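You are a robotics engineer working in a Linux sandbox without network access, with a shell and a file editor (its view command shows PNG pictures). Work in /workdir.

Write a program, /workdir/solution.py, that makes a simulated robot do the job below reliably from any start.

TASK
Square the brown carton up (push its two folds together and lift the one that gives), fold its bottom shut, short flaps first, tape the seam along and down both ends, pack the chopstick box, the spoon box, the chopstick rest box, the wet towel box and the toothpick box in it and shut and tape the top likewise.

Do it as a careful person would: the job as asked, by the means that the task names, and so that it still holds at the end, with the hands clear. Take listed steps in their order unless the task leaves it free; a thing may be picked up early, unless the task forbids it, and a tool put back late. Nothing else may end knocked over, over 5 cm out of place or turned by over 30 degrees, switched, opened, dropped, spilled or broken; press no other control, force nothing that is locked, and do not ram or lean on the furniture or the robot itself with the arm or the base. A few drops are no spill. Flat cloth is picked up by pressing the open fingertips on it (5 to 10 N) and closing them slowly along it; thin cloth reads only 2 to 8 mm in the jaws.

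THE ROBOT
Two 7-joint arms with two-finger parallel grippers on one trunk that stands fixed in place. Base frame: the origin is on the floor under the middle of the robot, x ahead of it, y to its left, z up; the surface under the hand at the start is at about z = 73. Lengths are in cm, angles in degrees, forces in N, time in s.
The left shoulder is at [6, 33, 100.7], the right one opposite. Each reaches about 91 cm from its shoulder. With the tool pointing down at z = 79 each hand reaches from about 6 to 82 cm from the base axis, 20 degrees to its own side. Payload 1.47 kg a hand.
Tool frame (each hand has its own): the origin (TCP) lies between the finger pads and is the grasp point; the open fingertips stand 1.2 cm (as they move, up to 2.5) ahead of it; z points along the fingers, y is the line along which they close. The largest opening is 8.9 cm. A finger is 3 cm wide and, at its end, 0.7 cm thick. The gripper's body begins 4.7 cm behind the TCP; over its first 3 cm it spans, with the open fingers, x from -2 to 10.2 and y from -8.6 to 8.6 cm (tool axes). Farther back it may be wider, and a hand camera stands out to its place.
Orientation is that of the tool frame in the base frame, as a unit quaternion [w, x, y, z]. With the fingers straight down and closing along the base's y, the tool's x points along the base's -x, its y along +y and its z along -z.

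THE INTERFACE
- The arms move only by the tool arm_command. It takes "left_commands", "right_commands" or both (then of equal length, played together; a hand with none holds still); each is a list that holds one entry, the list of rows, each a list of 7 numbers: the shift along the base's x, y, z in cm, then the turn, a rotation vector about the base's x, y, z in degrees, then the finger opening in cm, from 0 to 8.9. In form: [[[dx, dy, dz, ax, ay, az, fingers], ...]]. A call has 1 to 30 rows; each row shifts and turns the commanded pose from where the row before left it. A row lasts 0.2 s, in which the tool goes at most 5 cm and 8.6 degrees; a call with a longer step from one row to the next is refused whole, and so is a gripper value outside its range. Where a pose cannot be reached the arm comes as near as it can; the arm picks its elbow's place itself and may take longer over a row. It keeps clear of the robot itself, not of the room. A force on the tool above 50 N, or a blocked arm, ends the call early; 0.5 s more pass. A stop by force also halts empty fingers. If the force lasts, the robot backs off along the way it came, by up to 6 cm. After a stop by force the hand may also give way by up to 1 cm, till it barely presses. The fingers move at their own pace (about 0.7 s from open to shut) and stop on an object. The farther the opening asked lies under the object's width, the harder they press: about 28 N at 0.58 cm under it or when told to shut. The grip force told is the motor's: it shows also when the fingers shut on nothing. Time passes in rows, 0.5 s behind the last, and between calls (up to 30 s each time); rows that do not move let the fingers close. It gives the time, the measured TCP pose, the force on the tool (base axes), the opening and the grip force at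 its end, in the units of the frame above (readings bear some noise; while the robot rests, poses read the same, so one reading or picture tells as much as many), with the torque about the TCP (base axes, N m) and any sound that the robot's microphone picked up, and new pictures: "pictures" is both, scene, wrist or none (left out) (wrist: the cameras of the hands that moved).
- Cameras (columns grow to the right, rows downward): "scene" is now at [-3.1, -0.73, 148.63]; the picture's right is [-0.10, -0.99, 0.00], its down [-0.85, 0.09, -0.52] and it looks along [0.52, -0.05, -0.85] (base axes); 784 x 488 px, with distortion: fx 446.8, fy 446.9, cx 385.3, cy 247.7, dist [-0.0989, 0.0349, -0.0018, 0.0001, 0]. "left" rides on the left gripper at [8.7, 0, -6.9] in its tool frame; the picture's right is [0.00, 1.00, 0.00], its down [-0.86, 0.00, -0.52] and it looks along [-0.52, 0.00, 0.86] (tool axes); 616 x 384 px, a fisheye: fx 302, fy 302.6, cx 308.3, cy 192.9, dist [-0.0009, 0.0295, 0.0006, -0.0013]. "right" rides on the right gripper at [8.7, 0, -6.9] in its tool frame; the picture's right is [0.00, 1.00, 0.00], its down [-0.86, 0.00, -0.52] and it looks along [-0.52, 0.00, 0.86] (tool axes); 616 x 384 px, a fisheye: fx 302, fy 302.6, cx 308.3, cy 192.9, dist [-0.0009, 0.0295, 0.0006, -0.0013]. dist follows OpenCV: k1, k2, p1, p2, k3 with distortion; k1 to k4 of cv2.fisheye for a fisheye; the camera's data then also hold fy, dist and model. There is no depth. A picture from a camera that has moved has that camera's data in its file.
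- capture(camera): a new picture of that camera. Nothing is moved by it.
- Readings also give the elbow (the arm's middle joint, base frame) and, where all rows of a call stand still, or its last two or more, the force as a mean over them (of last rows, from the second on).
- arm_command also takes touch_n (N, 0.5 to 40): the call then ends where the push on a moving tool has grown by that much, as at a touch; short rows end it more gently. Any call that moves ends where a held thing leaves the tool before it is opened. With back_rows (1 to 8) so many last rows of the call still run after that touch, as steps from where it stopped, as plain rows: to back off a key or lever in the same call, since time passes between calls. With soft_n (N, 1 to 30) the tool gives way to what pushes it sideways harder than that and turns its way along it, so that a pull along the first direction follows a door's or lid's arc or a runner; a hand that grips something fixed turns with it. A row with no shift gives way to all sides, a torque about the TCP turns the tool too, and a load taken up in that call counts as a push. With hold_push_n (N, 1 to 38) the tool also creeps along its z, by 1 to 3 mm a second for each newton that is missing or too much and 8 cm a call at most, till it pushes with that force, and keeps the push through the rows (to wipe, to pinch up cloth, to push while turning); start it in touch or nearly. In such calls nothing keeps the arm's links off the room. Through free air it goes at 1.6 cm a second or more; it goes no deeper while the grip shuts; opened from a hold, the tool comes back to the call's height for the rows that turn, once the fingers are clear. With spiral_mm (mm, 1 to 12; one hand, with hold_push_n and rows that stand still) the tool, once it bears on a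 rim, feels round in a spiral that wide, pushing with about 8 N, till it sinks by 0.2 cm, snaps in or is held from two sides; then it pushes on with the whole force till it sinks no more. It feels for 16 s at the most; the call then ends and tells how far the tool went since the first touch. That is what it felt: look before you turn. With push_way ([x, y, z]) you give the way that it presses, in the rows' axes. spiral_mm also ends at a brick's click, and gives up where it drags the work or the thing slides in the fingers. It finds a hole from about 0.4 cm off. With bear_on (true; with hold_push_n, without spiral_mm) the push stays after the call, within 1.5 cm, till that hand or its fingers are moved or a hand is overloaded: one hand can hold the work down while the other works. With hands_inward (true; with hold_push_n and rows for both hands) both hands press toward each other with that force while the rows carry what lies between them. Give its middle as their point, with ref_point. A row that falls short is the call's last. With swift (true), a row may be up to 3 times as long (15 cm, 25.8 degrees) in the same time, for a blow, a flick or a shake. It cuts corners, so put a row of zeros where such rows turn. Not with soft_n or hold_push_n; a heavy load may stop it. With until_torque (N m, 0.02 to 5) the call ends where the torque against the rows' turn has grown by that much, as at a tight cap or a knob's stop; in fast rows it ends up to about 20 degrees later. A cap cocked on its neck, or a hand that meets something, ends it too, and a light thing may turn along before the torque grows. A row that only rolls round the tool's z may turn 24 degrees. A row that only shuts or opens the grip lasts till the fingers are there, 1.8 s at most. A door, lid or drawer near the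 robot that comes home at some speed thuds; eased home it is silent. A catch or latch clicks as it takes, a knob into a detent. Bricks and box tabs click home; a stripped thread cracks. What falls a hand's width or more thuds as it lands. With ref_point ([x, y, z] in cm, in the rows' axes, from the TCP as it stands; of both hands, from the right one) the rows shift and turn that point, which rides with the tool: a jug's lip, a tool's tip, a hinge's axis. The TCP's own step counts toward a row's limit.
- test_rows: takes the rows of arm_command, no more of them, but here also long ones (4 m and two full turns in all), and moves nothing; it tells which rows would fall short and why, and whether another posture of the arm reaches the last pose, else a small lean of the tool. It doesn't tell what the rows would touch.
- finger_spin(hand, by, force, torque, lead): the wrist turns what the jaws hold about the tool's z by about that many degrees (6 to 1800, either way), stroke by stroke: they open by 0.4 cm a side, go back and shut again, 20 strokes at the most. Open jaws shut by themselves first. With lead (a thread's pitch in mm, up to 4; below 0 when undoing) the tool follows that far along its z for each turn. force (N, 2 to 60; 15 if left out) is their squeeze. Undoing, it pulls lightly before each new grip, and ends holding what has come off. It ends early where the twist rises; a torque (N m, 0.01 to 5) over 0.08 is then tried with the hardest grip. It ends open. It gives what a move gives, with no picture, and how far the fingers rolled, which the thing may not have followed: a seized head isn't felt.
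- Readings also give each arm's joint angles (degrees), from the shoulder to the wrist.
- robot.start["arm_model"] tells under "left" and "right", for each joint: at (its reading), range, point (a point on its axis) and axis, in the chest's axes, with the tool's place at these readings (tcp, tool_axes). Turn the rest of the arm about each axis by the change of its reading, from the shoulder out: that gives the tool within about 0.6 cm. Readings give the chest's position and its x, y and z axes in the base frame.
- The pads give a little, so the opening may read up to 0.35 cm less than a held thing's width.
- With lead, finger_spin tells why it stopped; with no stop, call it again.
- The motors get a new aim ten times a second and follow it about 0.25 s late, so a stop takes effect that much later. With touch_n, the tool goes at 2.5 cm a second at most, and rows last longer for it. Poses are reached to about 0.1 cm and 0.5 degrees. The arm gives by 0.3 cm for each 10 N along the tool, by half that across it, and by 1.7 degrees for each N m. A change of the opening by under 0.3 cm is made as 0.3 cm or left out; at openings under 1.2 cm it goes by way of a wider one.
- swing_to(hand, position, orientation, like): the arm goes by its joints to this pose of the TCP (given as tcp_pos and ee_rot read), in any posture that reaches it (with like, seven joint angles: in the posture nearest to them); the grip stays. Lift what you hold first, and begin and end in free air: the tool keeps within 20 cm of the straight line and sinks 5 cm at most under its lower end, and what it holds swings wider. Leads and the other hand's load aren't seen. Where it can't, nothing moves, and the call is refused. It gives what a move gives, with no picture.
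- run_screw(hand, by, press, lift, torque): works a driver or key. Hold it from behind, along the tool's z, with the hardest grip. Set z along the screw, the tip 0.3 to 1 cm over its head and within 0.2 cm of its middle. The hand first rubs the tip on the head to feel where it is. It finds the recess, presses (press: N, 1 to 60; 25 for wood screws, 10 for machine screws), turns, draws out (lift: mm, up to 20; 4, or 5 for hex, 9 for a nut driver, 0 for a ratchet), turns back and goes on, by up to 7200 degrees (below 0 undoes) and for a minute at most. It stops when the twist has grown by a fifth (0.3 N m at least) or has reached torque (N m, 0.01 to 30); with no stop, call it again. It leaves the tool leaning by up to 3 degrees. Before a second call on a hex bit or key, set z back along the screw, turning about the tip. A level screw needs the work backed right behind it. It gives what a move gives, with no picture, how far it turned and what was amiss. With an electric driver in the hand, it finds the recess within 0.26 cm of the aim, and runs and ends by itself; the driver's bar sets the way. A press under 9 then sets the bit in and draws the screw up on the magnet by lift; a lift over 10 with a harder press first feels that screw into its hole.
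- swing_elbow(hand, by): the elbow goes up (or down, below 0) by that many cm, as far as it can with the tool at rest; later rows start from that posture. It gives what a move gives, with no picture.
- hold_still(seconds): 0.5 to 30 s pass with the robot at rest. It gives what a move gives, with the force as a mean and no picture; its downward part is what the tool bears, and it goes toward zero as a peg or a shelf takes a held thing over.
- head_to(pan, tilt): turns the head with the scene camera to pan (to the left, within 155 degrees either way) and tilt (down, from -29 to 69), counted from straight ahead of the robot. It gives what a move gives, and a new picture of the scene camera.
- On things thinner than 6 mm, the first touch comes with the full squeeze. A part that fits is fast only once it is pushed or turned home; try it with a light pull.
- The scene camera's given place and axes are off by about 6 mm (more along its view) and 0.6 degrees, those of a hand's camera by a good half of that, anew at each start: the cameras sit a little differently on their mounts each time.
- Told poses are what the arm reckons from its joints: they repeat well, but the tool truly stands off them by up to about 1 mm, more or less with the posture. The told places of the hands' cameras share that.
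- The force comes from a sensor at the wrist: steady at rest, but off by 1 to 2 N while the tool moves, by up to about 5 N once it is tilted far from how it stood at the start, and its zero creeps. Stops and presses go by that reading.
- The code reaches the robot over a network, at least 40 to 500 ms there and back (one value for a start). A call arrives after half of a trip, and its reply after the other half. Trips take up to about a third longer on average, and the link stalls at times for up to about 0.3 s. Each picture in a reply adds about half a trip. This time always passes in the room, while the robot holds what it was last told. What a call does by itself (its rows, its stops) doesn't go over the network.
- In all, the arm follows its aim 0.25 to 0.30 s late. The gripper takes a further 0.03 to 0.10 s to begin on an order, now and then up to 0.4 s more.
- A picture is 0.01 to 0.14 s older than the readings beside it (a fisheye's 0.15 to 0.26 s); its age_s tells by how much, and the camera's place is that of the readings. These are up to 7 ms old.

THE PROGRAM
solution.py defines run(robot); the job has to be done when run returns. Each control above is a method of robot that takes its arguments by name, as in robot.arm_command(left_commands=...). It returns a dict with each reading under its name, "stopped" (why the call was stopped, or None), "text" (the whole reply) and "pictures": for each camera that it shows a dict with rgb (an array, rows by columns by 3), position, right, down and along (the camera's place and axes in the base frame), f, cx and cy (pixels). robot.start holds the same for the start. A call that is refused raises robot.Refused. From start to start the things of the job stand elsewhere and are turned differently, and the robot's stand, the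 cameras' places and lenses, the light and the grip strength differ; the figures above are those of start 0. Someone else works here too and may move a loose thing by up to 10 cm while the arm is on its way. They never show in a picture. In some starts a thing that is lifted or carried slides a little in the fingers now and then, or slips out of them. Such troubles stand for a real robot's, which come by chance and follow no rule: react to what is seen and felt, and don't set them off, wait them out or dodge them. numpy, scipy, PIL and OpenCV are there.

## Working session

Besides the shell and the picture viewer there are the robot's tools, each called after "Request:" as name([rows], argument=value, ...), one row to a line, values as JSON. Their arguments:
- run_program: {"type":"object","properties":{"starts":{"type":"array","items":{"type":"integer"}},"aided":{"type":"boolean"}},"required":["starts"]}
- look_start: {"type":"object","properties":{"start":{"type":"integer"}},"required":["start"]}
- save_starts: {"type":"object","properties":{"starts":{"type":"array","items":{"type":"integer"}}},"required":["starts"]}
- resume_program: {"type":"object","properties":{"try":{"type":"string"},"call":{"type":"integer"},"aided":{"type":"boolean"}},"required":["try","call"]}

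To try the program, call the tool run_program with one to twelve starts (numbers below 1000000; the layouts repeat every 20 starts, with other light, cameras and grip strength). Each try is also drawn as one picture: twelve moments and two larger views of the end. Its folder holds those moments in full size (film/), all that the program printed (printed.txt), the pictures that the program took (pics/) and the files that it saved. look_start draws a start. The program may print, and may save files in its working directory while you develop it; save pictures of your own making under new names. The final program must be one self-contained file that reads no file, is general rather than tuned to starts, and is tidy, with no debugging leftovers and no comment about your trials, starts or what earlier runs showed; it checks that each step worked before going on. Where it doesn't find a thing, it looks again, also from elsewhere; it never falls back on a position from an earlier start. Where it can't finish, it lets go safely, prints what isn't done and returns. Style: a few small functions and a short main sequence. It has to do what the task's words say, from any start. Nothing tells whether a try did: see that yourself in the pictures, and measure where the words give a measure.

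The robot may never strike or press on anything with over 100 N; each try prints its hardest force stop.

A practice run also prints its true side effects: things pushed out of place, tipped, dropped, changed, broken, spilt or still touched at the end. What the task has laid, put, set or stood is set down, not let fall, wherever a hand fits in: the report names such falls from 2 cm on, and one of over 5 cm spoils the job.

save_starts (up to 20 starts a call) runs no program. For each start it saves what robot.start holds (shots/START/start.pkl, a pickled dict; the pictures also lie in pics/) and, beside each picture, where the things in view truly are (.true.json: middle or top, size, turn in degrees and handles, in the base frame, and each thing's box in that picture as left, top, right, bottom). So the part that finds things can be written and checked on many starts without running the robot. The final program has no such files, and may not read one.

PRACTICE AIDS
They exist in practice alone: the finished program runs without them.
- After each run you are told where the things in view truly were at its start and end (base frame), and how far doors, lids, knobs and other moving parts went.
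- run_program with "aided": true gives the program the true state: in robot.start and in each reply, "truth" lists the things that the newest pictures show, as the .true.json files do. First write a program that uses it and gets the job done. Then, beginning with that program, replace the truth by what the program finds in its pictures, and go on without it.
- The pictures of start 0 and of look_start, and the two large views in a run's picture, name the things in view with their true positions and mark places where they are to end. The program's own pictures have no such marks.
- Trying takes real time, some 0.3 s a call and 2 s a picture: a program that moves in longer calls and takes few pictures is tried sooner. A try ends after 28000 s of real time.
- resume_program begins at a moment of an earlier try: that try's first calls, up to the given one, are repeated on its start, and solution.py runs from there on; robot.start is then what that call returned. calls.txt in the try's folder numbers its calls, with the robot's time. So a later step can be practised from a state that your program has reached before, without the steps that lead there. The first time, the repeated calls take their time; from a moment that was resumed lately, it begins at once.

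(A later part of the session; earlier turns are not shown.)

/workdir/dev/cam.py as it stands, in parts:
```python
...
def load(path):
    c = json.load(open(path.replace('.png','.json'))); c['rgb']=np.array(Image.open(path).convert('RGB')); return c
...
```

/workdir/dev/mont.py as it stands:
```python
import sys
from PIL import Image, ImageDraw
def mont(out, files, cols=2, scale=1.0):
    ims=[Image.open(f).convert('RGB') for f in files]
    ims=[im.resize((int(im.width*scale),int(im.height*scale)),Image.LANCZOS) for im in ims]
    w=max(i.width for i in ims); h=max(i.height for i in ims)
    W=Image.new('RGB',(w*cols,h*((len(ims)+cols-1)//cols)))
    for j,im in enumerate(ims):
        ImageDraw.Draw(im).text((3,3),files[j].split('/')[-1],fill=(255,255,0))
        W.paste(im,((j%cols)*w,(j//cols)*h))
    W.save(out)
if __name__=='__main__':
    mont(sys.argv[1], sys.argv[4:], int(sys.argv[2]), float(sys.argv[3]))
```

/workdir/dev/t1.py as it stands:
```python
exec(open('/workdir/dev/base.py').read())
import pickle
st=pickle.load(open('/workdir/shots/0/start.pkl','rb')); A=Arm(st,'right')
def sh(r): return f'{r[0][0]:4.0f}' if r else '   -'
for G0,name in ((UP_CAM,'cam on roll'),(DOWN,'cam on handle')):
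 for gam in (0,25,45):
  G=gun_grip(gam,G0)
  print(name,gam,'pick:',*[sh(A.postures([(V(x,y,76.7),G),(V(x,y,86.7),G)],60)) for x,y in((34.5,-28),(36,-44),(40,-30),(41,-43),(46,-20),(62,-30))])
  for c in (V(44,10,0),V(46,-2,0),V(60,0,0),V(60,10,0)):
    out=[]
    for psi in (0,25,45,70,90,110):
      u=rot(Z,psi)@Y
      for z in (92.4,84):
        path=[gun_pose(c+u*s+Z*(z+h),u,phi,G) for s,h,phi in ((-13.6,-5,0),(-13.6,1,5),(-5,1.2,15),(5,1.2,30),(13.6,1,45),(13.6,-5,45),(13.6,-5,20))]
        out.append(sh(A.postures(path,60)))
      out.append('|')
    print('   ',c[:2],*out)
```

View /workdir/v/film.png

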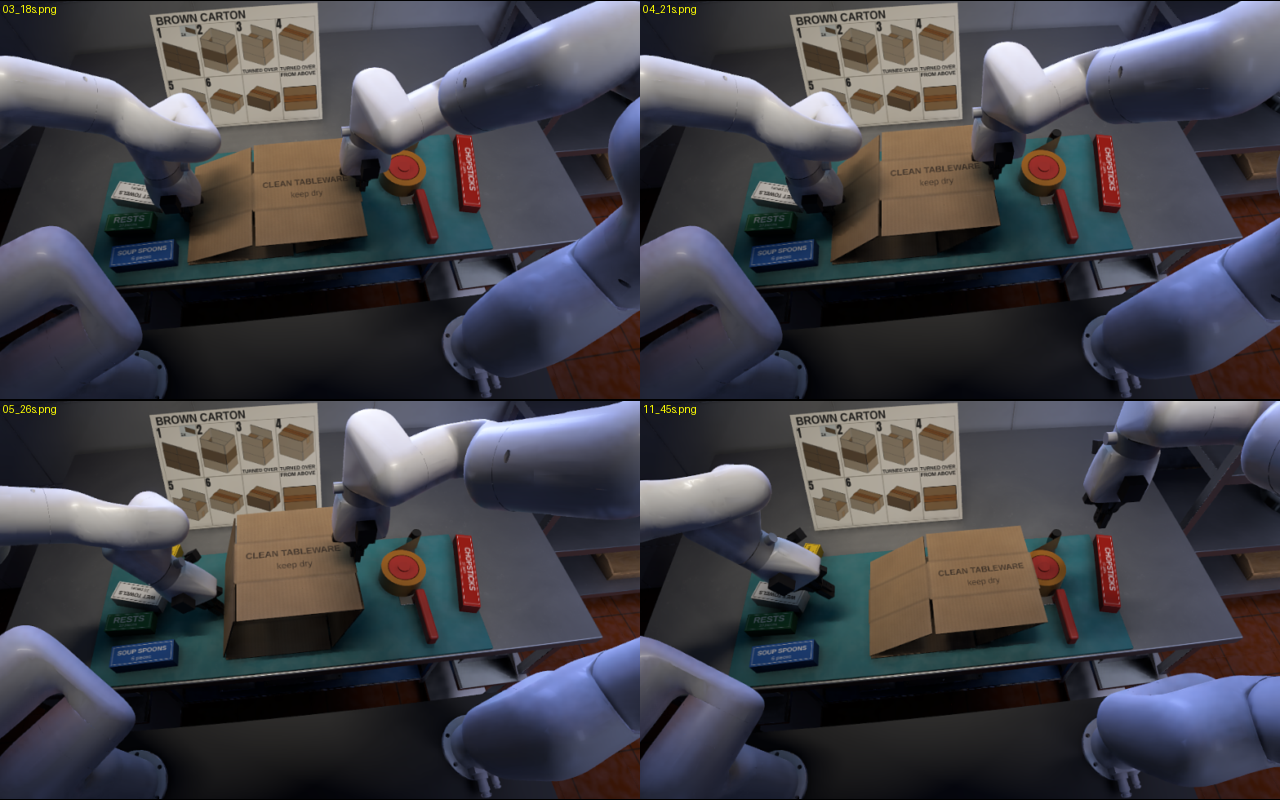

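View /workdir/v/a.png

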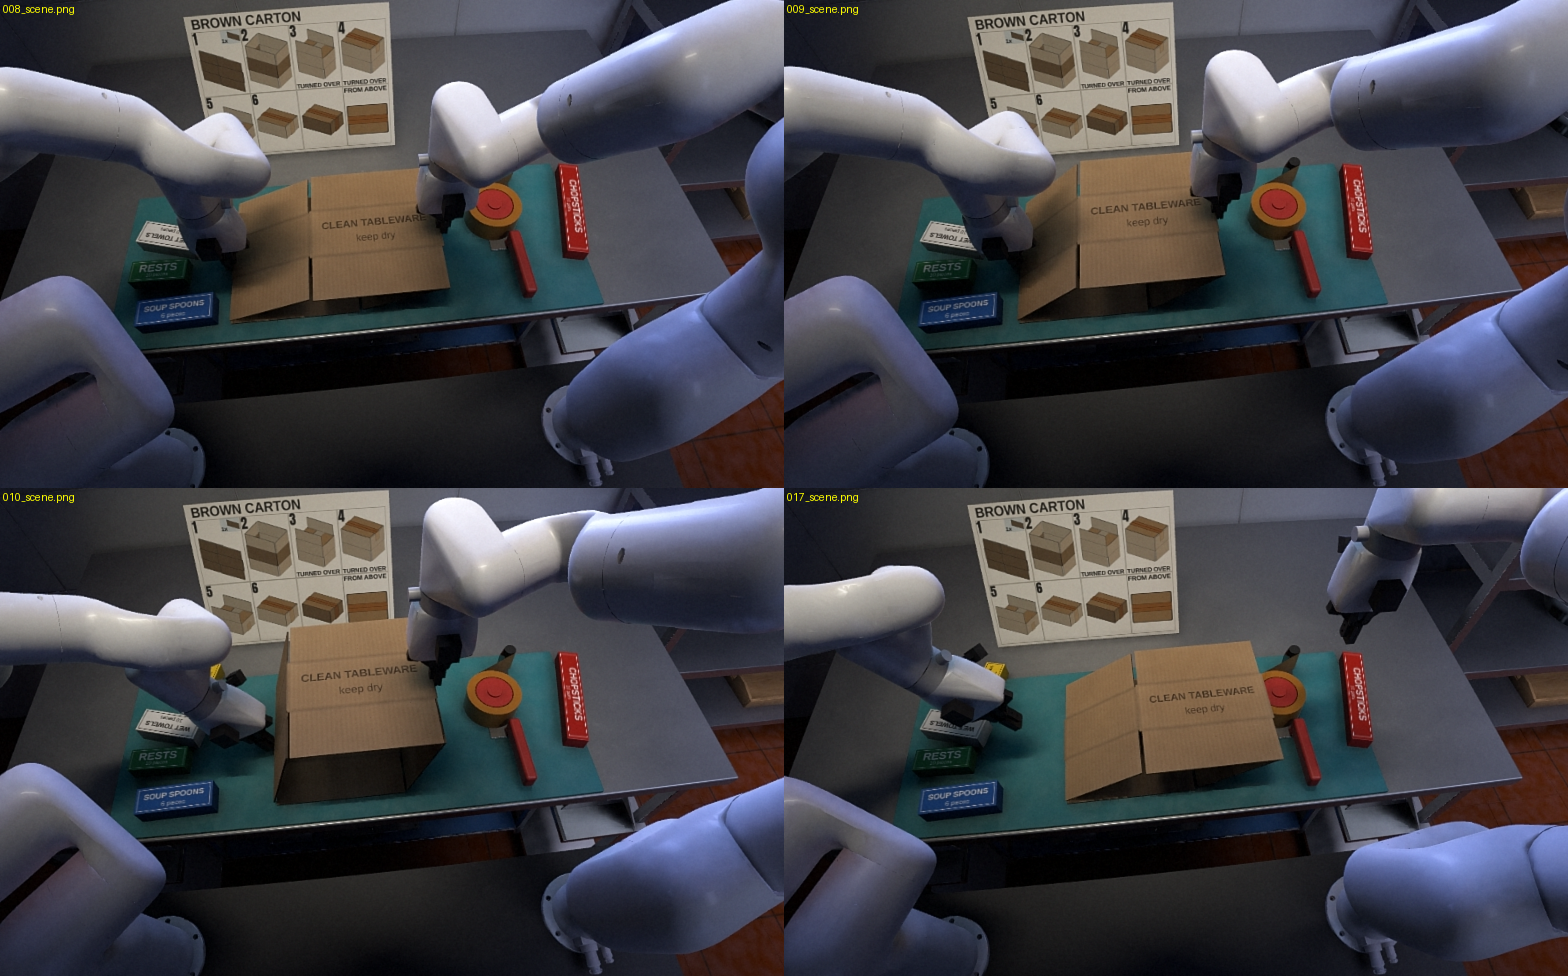

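```bash
cd /workdir && time python3 dev/t1.py; cat dev/e2.py; cat runs/004_start0/printed.txt | cut -c1-220 | head -30
```

```text
cam on roll 0 pick:  -15  -18  -23  -22  -23  -24
    [44. 10.]  -18  -18 |   -4   -2 |   -2    1 |   -1    8 |  -13  -12 |  -14  -14 |
    [46. -2.]  -10   -7 |  -12    2 |   -0    5 |   -1    3 |   -1    4 |  -15  -15 |
    [60.  0.]  -20  -19 |  -10   -8 |  -13   -3 |  -21  -20 |  -19  -16 |    -    - |
    [60. 10.]    -    - |  -14   -7 |  -19  -15 |  -16  -11 |    -    - |    -    - |
cam on roll 25 pick:  -15  -15  -20  -19  -18  -23
    [44. 10.]    -    - |  -18  -14 |  -19    1 |  -19  -16 |  -19   -6 |   -6   -4 |
    [46. -2.]  -17  -15 |  -18  -16 |  -20  -14 |  -19   -6 |    1    5 |   -1    - |
    [60.  0.]    -  -14 |  -20  -13 |  -20  -17 |  -19  -17 |    -  -14 |    -    - |
    [60. 10.]    -    - |  -18  -19 |  -20  -18 |  -18  -19 |    -    - |    -    - |
cam on roll 45 pick:    1   -3   -1   -5  -19  -22
    [44. 10.]    -    - |  -16  -17 |   -6  -13 |  -19  -17 |  -19  -18 |   -7   -5 |
    [46. -2.]    -  -12 |  -18  -18 |  -15  -16 |  -20  -18 |   -0    1 |    8    - |
    [60.  0.]    -    - |    6  -14 |    5  -17 |  -19  -17 |    -    - |    -    - |
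    [60. 10.]    -    - |    -    - |    4    3 |   -9  -14 |    -    - |    -    - |
cam on handle 0 pick:  -17  -19  -19  -21  -22  -16
    [44. 10.]  -18  -14 |  -15    1 |  -18   -7 |  -11    1 |   -2    4 |    3    6 |
    [46. -2.]  -10   -6 |  -12    1 |  -16    1 |   -2    5 |    4    6 |    3    4 |
    [60.  0.]  -16   -9 |  -19  -16 |  -20  -12 |  -12    9 |   -4    0 |    -    - |
    [60. 10.]    -    - |  -18  -12 |  -20  -20 |  -14   -2 |    -    - |    -    - |
cam on handle 25 pick:  -17  -14  -20  -19  -18  -22
    [44. 10.]    -    - |  -18  -17 |  -19  -15 |  -19  -16 |  -18   -7 |   -6    3 |
    [46. -2.]  -17  -15 |  -18  -18 |  -20  -18 |  -19   -6 |    1   14 |   -2    - |
    [60.  0.]    -  -14 |  -20  -17 |  -20  -18 |  -17  -17 |    -   -6 |    -    - |
    [60. 10.]    -    - |  -18  -17 |  -20  -20 |  -18  -19 |    -    - |    -    - |
cam on handle 45 pick:   -3   -9   -4  -17  -22  -21
    [44. 10.]    -    - |  -16  -17 |  -19  -17 |  -20  -18 |  -19  -18 |   -7   -4 |
    [46. -2.]    -  -12 |  -19  -18 |  -20  -19 |  -20  -18 |   -0    1 |    8    - |
    [60.  0.]    -    - |  -19  -19 |  -18  -18 |  -19  -17 |    -    - |    -    - |
    [60. 10.]    -    - |    -    - |  -19  -19 |  -17  -18 |    -    - |    -    - |
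def run(robot):
    b = Bot(robot)
    b.go('right', V(39.5,-30.1,88), DOWN)
    b.go('right', V(39.5,-30.1,76.7), DOWN, 6, step=3); b.show()
    b.go('right', g=0); rep = b.go('right', g=0, pictures='wrist'); b.show('grip')
    b.go('right', V(39.5,-30.1,95), step=2, pictures='both'); b.take(robot.hold_still(seconds=1)); b.show('lifted'); truth(b,'gun')
    b.go('right', V(30,-5,95), step=3, pictures='both'); truth(b,'gun')
    tip = V(30+17,-5,95)
    for cam, right in [(tip+V(0,16,0), Z), (tip+V(-4,15,6), Z), (tip+V(10,12,0), Z), (tip+V(15,5,3), Z), (tip+V(3,6,16), X)]:
        best=None
        for sg in (1,-1):
            p,R = look_pose(cam, tip, right*sg if right is not Z else np.cross(tip-cam,Z)*-sg)
            break
        print('view', cam, p)
        if swing(b,'left', p+V(0,6,6), R):
            b.go('left', p, R, pictures='wrist'); b.show()
            b.go('left', p+V(0,6,6), R)
    swing(b,'left', V(40,35,105), DOWN)
    b.go('right', V(39.5,-30.1,95), step=3)
    b.go('right', V(39.5,-30.1,77.2), step=2); b.go('right', V(39.5,-30.1,76.6), step=.3); b.show()
    b.go('right', g=6); b.go('right', V(39.5,-30.1,90), pictures='both'); truth(b,'gun')
[[ 0.          1.          0.        ]
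 [ 0.90630779  0.         -0.42261826]
 [-0.42261826  0.         -0.90630779]]
[[ 0. -1. -0.]
 [-1.  0. -0.]
 [ 0.  0. -1.]]
 t 12.4
    left [43.6  25.63 78.01] err [0.   0.03 0.01] 0.1 F [-0.4, -0.4, 0.3] T [0.09, -0.05, 0.01] w 0.0 22.7 q [-12.6, 7.4, 14.6, 145.4, 43.7, 34.9, 53.8]
    right [ 40.98 -20.51  78.02] err [-0.02 -0.01  0.02] 0.2 F [-0.1, -0.2, 0.2] T [0.03, -0.01, 0.0] w 0.0 19.7 q [-72.5, -47.0, 95.5, 143.9, 64.7, 53.6, 64.2]
STOP stopped in row 8 (right hand): the force on the tool changed by as much as was asked; the commanded pose now lies on the row's line, as far along as the tool got
touch r t 15.2 l [43.6  25.63 78.02] F[-0.3, -0.4, 0.3] T[0.09, -0.04, 0.01] w0.0 r [ 41.   -20.5   76.24] F[0.0, -0.2, 0.3] T[0.04, -0.01, 0.0] w0.0
STOP stopped in row 7 (left hand): the force on the tool changed by as much as was asked; the commanded pose now lies on the row's line, as far along as the tool got
touch l t 17.4 l [43.61 25.67 76.64] F[-0.3, -0.2, 0.8] T[0.06, -0.03, 0.01] w0.0 r [ 41.   -20.5   76.24] F[-0.2, -0.3, 0.5] T[0.04, -0.03, 0.01] w0.0
up t 19.4 l [43.6  25.67 76.88] F[-0.5, -0.3, 0.1] T[0.05, -0.06, 0.02] w0.0 r [ 40.99 -20.52  76.49] F[0.0, -0.1, 0.0] T[0.03, 0.01, 0.0] w0.0
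l in t 20.5 l [43.54 25.03 76.87] F[-0.4, -0.2, 0.1] T[0.04, -0.04, 0.01] w0.0 r [ 40.99 -20.51  76.48] F[0.0, -0.4, 0.0] T[0.06, 0.0, 0.0] w0.0
STOP stopped in row 16 (right hand): the force on the tool changed by as much as was asked; the commanded pose now lies on the row's line, as far along as the tool got
push t 24.3 l [43.56 25.1  76.95] F[0.0, 1.3, 1.9] T[0.07, -0.05, 0.01] w0.0 r [ 41.   -17.93  76.53] F[0.0, -0.3, 0.1] T[0.06, 0.0, 0.01] w0.0
       back bottom flap 0.0 | back top flap 0.0 | back wall 178.0 | front bottom flap 0.0 | front top flap 0.0 | left bottom flap 0.0 | left top flap 0.0 | left wall 2.0 | right bottom flap -0.0 | right wall 2.0 | {'cent
6 t 25.7 l [43.55 25.08 76.95] F[0.5, 1.4, 2.0] T[0.09, -0.03, 0.0] w0.0 r [ 40.98 -17.81  77.48] F[-0.3, -2.6, 0.0] T[-0.03, -0.04, -0.02] w0.0
       back bottom flap 0.0 | back top flap 0.0 | back wall 178.0 | front bottom flap 0.0 | front top flap 0.0 | left bottom flap 0.0 | left top flap 0.0 | left wall 2.0 | right bottom flap -0.0 | right wall 2.0 | {'cent
12 t 27.3 l [43.55 25.08 76.95] F[0.2, 1.1, 2.0] T[0.09, -0.07, 0.01] w0.0 r [ 41.01 -17.49  79.03] F[0.0, -0.3, 0.0] T[0.04, 0.0, -0.01] w0.0
       back bottom flap 0.0 | back top flap 0.0 | back wall 178.0 | front bottom flap 0.0 | front top flap 0.0 | left bottom flap 0.0 | left top flap 0.0 | left wall 2.0 | right bottom flap -0.0 | right wall 2.0 | {'cent
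20 t 29.1 l [43.54 25.08 76.95] F[0.7, 0.8, 2.1] T[0.09, -0.04, 0.02] w0.0 r [ 41.01 -16.8   81.04] F[-0.1, -0.2, 0.0] T[0.05, -0.01, 0.0] w0.0
       back bottom flap 0.0 | back top flap 0.0 | back wall 178.0 | front bottom flap 0.0 | front top flap 0.0 | left bottom flap 0.0 | left top flap 0.0 | left wall 2.0 | right bottom flap -0.0 | right wall 2.0 | {'cent
30 t 31.0 l [43.54 25.07 76.95] F[-0.1, 0.7, 2.4] T[0.09, -0.04, 0.02] w0.0 r [ 41.02 -15.51  83.38] F[-0.2, -0.1, 0.0] T[0.02, -0.03, 0.0] w0.0
       back bottom flap 0.0 | back top flap 0.0 | back wall 178.0 | front bottom flap 0.0 | front top flap 0.0 | left bottom flap 0.0 | left top flap 0.0 | left wall 2.0 | right bottom flap -0.0 | right wall 2.0 | {'cent
45 t 33.4 l [43.54 25.07 76.95] F[-0.1, 0.6, 2.2] T[0.06, -0.02, 0.01] w0.0 r [ 41.   -12.85  86.42] F[-0.1, -0.1, 0.2] T[0.01, -0.02, 0.0] w0.0
       back bottom flap 0.0 | back top flap 0.0 | back wall 178.0 | front bottom flap 0.0 | front top flap 0.0 | left bottom flap 0.0 | left top flap 0.0 | left wall 2.0 | right bottom flap -0.0 | right wall 2.0 | {'cent
60 t 35.7 l [43.54 25.07 76.95] F[-0.2, 0.4, 2.3] T[0.05, -0.03, 0.01] w0.0 r [41.05 -9.37 88.58] F[-0.1, -0.3, 0.0] T[0.04, -0.02, 0.0] w0.0
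       back bottom flap 0.0 | back top flap 0.0 | back wall 178.0 | front bottom flap 0.0 | front top flap 0.0 | left bottom flap 0.0 | left top flap 0.0 | left wall 2.0 | right bottom flap -0.0 | right wall 2.0 | {'cent
real	0m19.456s
user	0m19.206s
sys	0m0.107s
```

```bash
cd /workdir && ls runs/003_start0/pics runs/004_start0/pics runs/002_start0/pics | head -80; cat runs/006_start0/calls.txt
```

```text
runs/002_start0/pics:
000_left.json
000_left.png
000_right.json
000_right.png
000_scene.json
000_scene.png
001_right.json
001_right.png
001_scene.json
001_scene.png
002_right.json
002_right.png
003_right.json
003_right.png
006_left.json
006_left.png
006_scene.json
006_scene.png
007_left.json
007_left.png
008_left.json
008_left.png
012_scene.json
012_scene.png

runs/003_start0/pics:
000_left.json
000_left.png
000_right.json
000_right.png
000_scene.json
000_scene.png
005_right.json
005_right.png
006_right.json
006_right.png
006_scene.json
006_scene.png
008_right.json
008_right.png
008_scene.json
008_scene.png
011_left.json
011_left.png
014_left.json
014_left.png
018_left.json
018_left.png
023_left.json
023_left.png
033_right.json
033_right.png
033_scene.json
033_scene.png

runs/004_start0/pics:
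000_left.json
000_left.png
000_right.json
000_right.png
000_scene.json
000_scene.png
005_left.json
005_left.png
005_right.json
005_right.png
005_scene.json
005_scene.png
012_scene.json
012_scene.png
013_scene.json
013_scene.png
014_scene.json
014_scene.png
015_scene.json
015_scene.png
016_scene.json
016_scene.png
017_scene.json
1 5.7 s swing_to
2 11.6 s swing_to
3 13.6 s arm_command
4 15.9 s arm_command
5 17.0 s arm_command
6 18.0 s arm_command
7 20.5 s arm_command
8 20.7 s capture
9 24.1 s arm_command
10 25.1 s arm_command
11 26.1 s arm_command
12 27.2 s arm_command
13 27.4 s capture
14 27.9 s capture
15 29.1 s arm_command
16 30.2 s arm_command
17 31.2 s arm_command
18 31.5 s capture
19 31.9 s capture
20 33.0 s arm_command
21 34.1 s arm_command
22 35.1 s arm_command
23 35.4 s capture
24 35.8 s capture
25 36.9 s arm_command
26 37.9 s arm_command
27 39.0 s arm_command
28 39.2 s capture
29 39.6 s capture
30 40.8 s arm_command
31 41.9 s arm_command
32 42.1 s capture
33 42.5 s capture
34 44.1 s arm_command
35 46.0 s arm_command
36 48.1 s arm_command
37 50.3 s arm_command
38 52.5 s arm_command
39 54.7 s arm_command
40 56.9 s arm_command
41 59.1 s arm_command
42 60.7 s arm_command
43 62.3 s arm_command
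44 64.0 s arm_command
45 66.0 s arm_command
46 76.9 s hold_still
47 77.1 s capture
```

```bash
cd /workdir && python3 dev/mont.py v/a.png 2 1.2 runs/003_start0/pics/011_left.png runs/003_start0/pics/014_left.png runs/003_start0/pics/018_left.png runs/003_start0/pics/023_left.png
```

```text
(no output)
```

View /workdir/v/a.png

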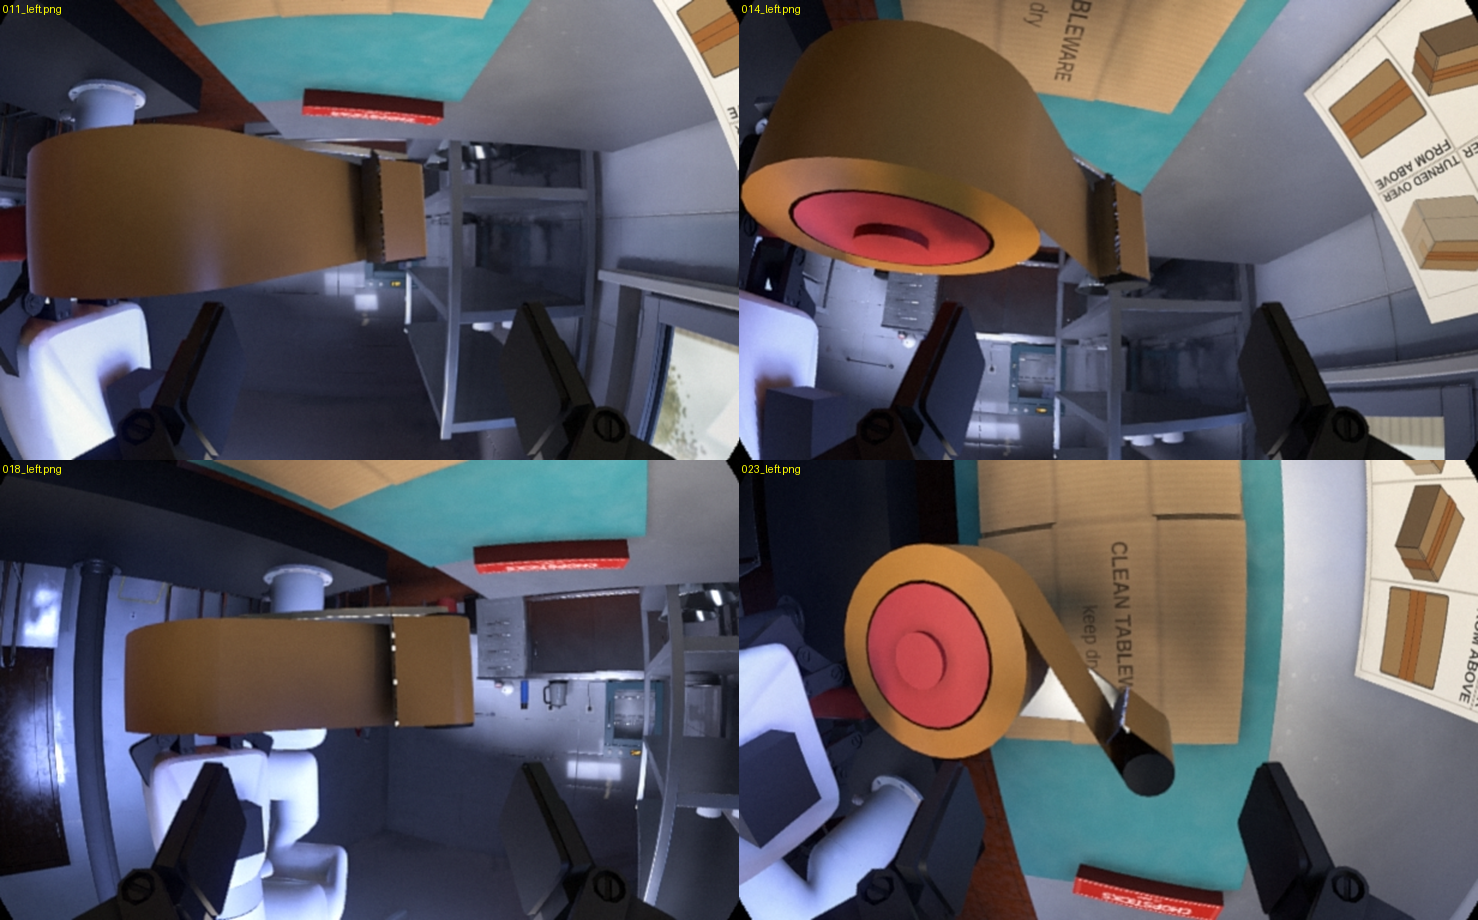

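```bash
cd /workdir && python3 dev/mont.py v/film.png 3 0.9 runs/007_start0/film/0[0-8]*.png; python3 -c "
from PIL import Image
print(Image.open('runs/007_start0/film/00_0s.png').size, Image.open('runs/007_start0/film.png').size)"
```

```text
(640, 400) (1280, 1000)
```

View /workdir/v/film.png

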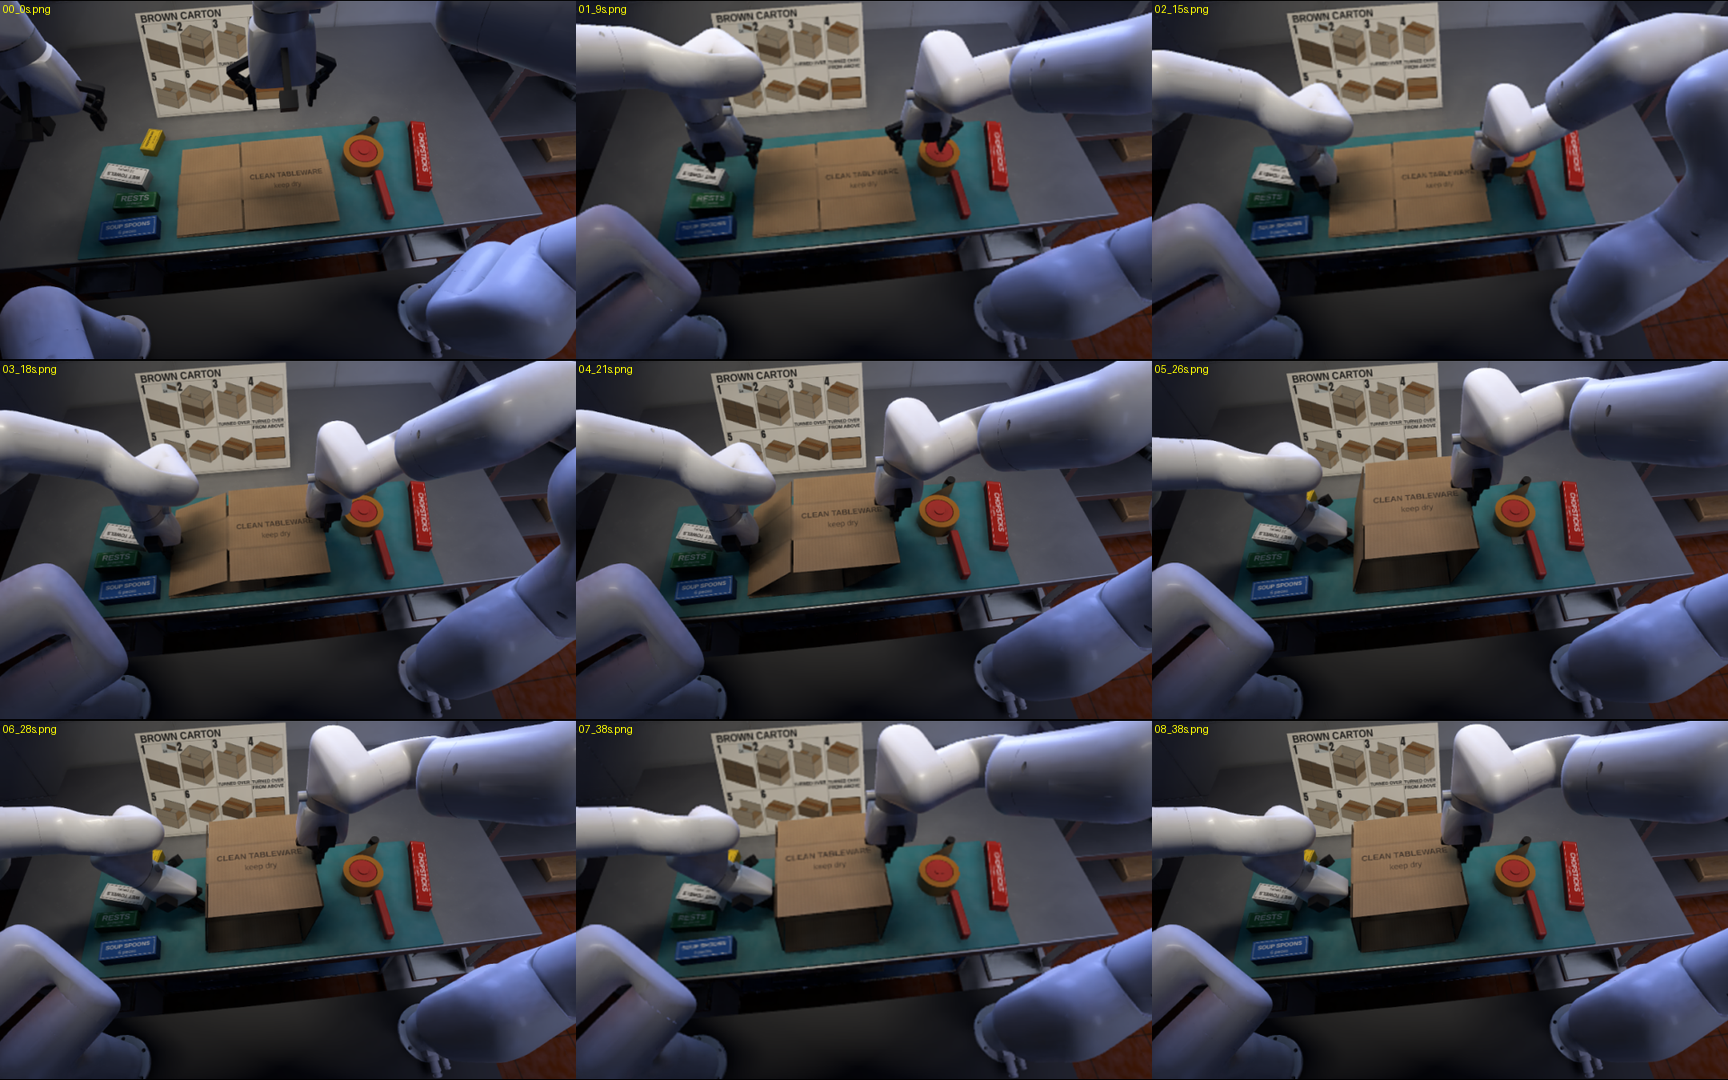

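```bash
cd /workdir && python3 - <<'E'
from PIL import Image, ImageDraw
import glob
rows=[]
for r in ('004','005','006','007'):
    fs=sorted(glob.glob(f'runs/{r}_start0/film/*.png'))
    rows.append([(f,Image.open(f).convert('RGB').crop((80,130,260,300))) for f in fs[:9]])
W=Image.new('RGB',(180*9,170*4))
for i,row in enumerate(rows):
    for j,(f,im) in enumerate(row):
        ImageDraw.Draw(im).text((2,2),f[5:8]+' '+f.split('/')[-1],fill=(255,255,0)); W.paste(im,(j*180,i*170))
W.save('v/a.png')
E
```

```text
(no output)
```

View /workdir/v/a.png

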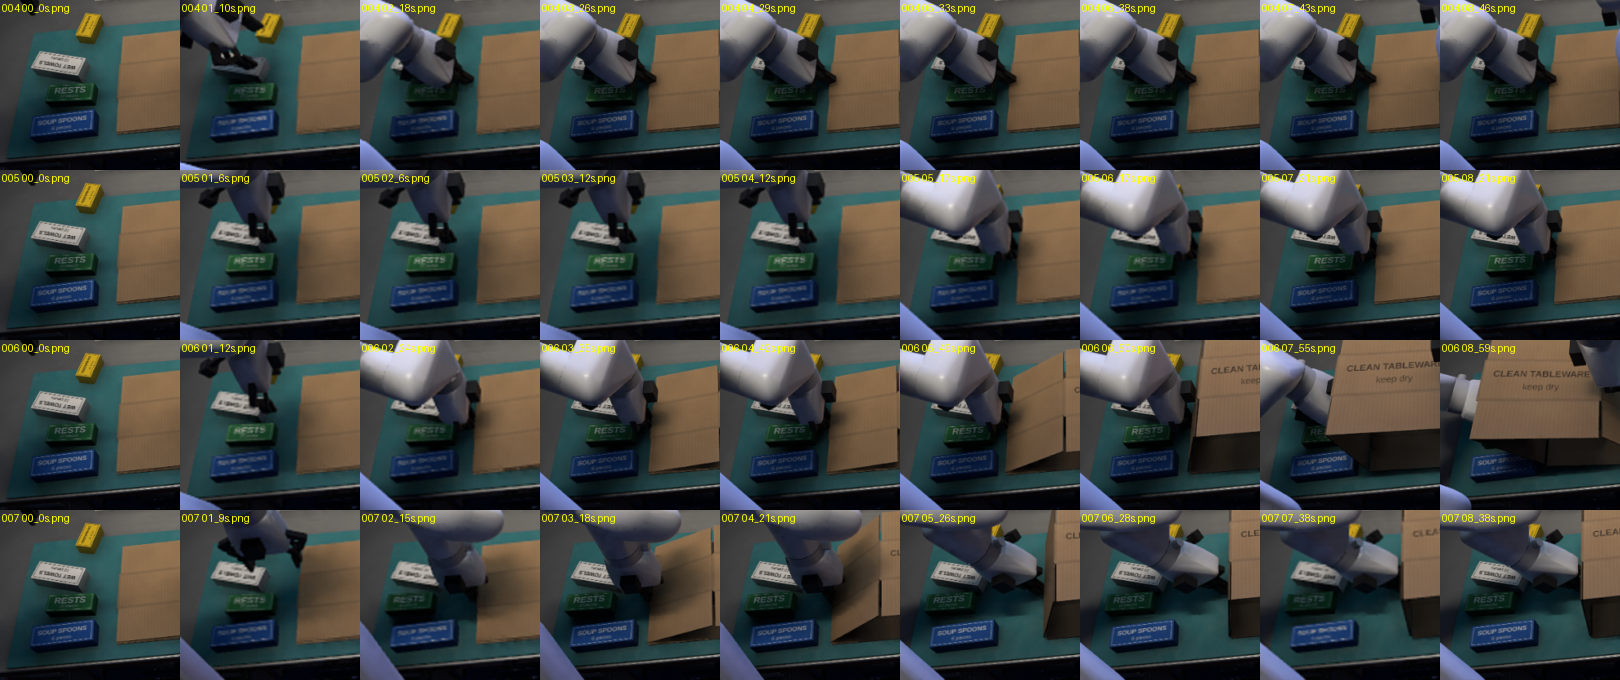

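```bash
cd /workdir && python3 - <<'E'
import json,glob,pickle,numpy as np
for s in range(20):
    T={}
    for f in glob.glob(f'shots/{s}/pics/*.true.json'):
        for t in json.load(open(f))['things']: T[t['name']]=t
    c=T['brown carton']; g=T.get('red tape gun')
    rel=lambda n:(np.round(np.array(T[n]['centre'][:2])-c['centre'][:2],0).astype(int).tolist(),int(T[n]['yaw'])) if n in T else None
    print(s,c['centre'][:2],c['yaw'],'gun',np.round(np.array(g['centre'][:2])-c['centre'][:2],1),g['yaw'],*[rel(n) for n in ('chopstick box','spoon box','chopstick rest box','wet towel box','toothpick box')])
st=pickle.load(open('shots/0/start.pkl','rb'))
print(st['arm_model']['left']['range'],st['arm_model']['right']['range'])
E
```

```text
0 [43.6, 10.6] -90.0 gun [  0.3 -39. ] 0.0 ([4, -55], 166) ([-11, 23], -88) ([-3, 22], -93) ([5, 26], 74) ([16, 20], -14)
1 [65.5, 10.5] -90.0 gun [  0. -39.] 0.0 ([5, -55], 146) ([-11, 23], -88) ([-3, 22], -93) ([5, 23], -89) ([13, 27], -168)Traceback (most recent call last):
  File "<stdin>", line 8, in <module>
TypeError: 'NoneType' object is not subscriptable
```

```bash
cd /workdir && python3 dev/mont.py v/a.png 2 1.0 shots/1/pics/*scene.png shots/18/pics/*scene.png shots/5/pics/*scene.png shots/12/pics/*scene.png
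```

```text
(no output)
```

View /workdir/v/a.png

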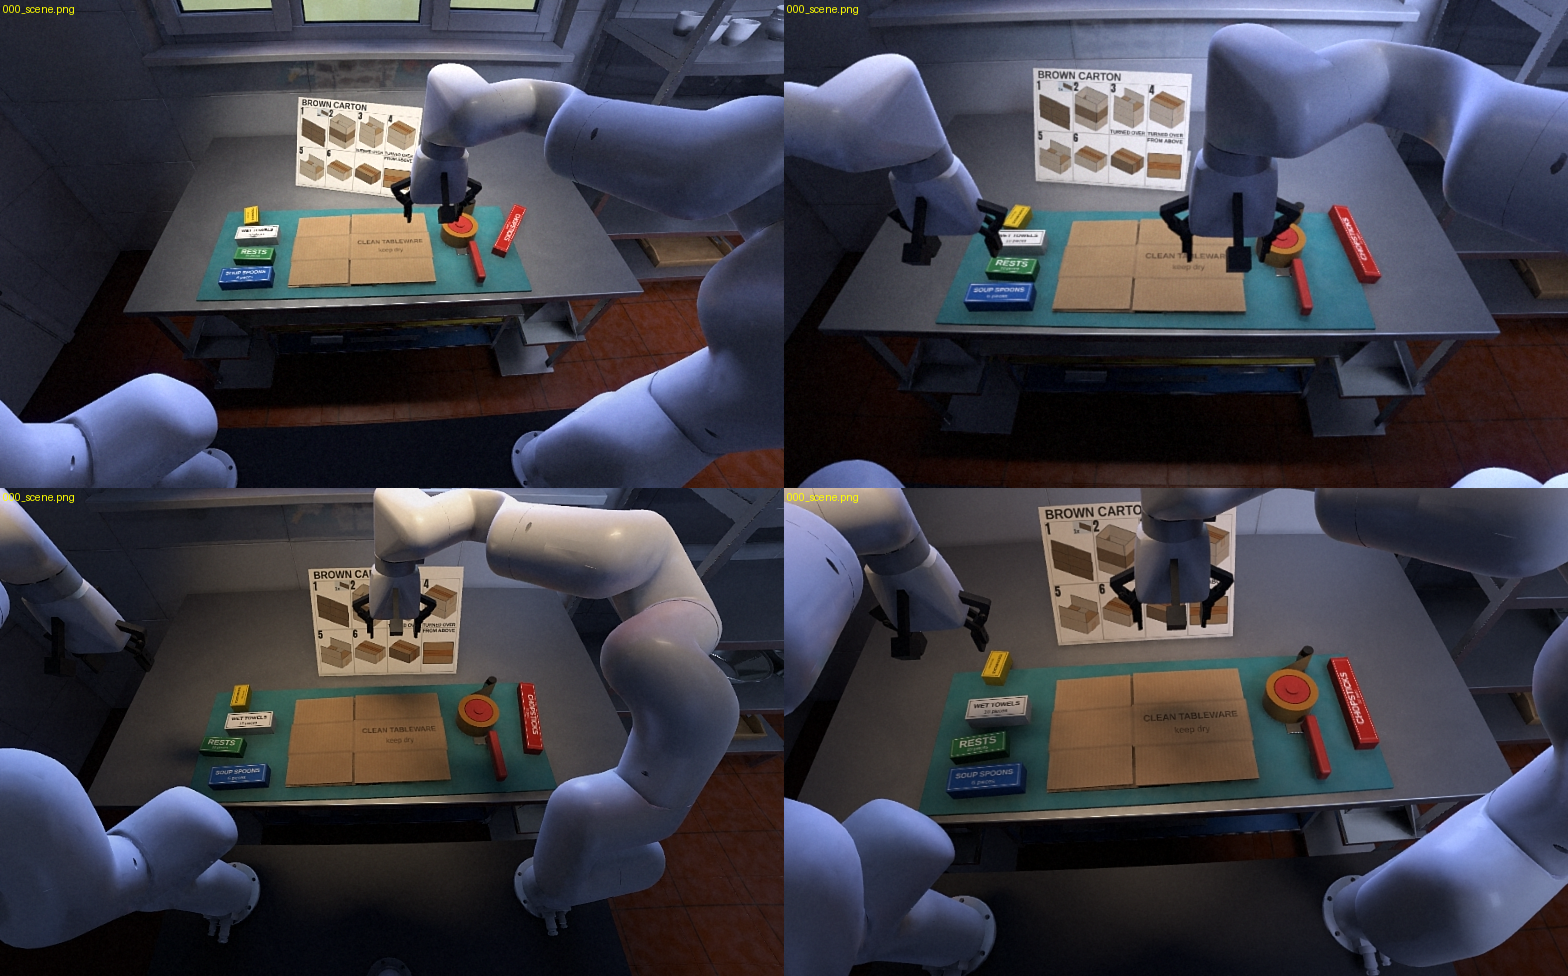

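```bash
cd /workdir && python3 - <<'E'
import json,glob,pickle,numpy as np
for s in range(20):
    T={}
    for f in glob.glob(f'shots/{s}/pics/*.true.json'):
        for t in json.load(open(f))['things']: T[t['name']]=t
    c=T['brown carton']
    rel=lambda n:(np.round(np.array(T[n]['centre'][:2])-c['centre'][:2],0).astype(int).tolist(),int(T[n]['yaw'])) if n in T else None
    print(s,c['centre'][:2],c['yaw'],*[rel(n) for n in ('red tape gun','chopstick box','spoon box','chopstick rest box','wet towel box','toothpick box')])
st=pickle.load(open('shots/0/start.pkl','rb'))
print(st['arm_model']['left']['range'],st['arm_model']['right']['range'])
E
```

```text
0 [43.6, 10.6] -90.0 ([0, -39], 0) ([4, -55], 166) ([-11, 23], -88) ([-3, 22], -93) ([5, 26], 74) ([16, 20], -14)
1 [65.5, 10.5] -90.0 ([0, -39], 0) ([5, -55], 146) ([-11, 23], -88) ([-3, 22], -93) ([5, 23], -89) ([13, 27], -168)
2 [43.9, 4.3] -89.0 None ([2, -52], 1) ([-11, 22], -92) ([-3, 24], -86) ([4, 23], -88) ([16, 25], 145)
3 [48.9, 5.4] -89.0 None ([1, -52], 1) ([-12, 23], -87) ([-4, 22], -92) ([6, 32], 97) ([15, 24], 99)
4 [43.2, 5.5] -90.0 None ([2, -52], 6) ([-12, 21], 97) ([2, 22], 90) ([5, 33], 9) ([19, 28], 132)
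5 [44.4, 13.0] -89.0 ([1, -39], 1) ([5, -53], 171) ([-12, 23], -87) ([-3, 29], -94) ([4, 23], -88) ([13, 28], 3)
6 [49.4, 21.0] -90.0 ([0, -39], 0) ([9, -53], 169) ([-14, 27], 82) ([-3, 30], -176) ([17, 29], 169) ([15, 18], -149)
7 [44.7, 4.0] -89.0 ([1, -39], 1) ([-4, -55], -162) ([-15, 30], 100) ([-4, 22], -92) ([8, 23], -111) ([19, 24], 174)
8 [37.9, 12.5] -90.0 None ([1, -52], 0) ([-11, 23], -88) ([-3, 22], -93) ([5, 23], -89) ([16, 16], 80)
9 [39.9, 9.4] -91.0 None ([1, -55], -178) ([-12, 31], -82) ([-9, 18], -169) ([0, 31], 87) ([18, 18], -117)
10 [44.3, 5.6] -91.0 None ([-3, -56], -6) ([-14, 28], 89) ([-5, 26], -91) ([5, 27], -92) ([15, 28], -118)
11 [40.1, 17.2] -90.0 None ([1, -52], 0) ([-11, 23], -88) ([-3, 22], -93) ([5, 23], -89) ([15, 24], 71)
12 [44.9, 9.0] -89.0 None ([4, -52], 1) ([-12, 23], -87) ([-4, 26], -83) ([4, 23], -88) ([17, 26], 172)
13 [44.8, -2.4] -91.0 ([0, -39], -1) ([-7, -54], -15) ([-11, 23], -89) ([-2, 19], 97) ([5, 23], -90) ([14, 16], 36)
14 [48.9, 21.1] -89.0 ([1, -39], 1) ([10, -56], 176) ([-12, 23], -87) ([-4, 22], -92) ([4, 23], -88) ([13, 16], -17)
15 [49.1, 14.0] -90.0 ([0, -39], 0) ([0, -52], 0) ([-14, 25], 92) ([-3, 23], -93) ([7, 30], -47) ([13, 17], -127)
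16 [39.1, 9.1] -91.0 ([0, -39], -1) ([0, -56], -146) ([-14, 22], -95) ([-2, 26], -121) ([16, 30], 77) ([14, 15], -4)
17 [39.5, 13.5] -90.0 None ([0, -52], 0) ([-16, 28], -90) ([-3, 22], -93) ([5, 23], -89) ([17, 26], 39)Traceback (most recent call last):
  File "<stdin>", line 6, in <module>
KeyError: 'brown carton'
```

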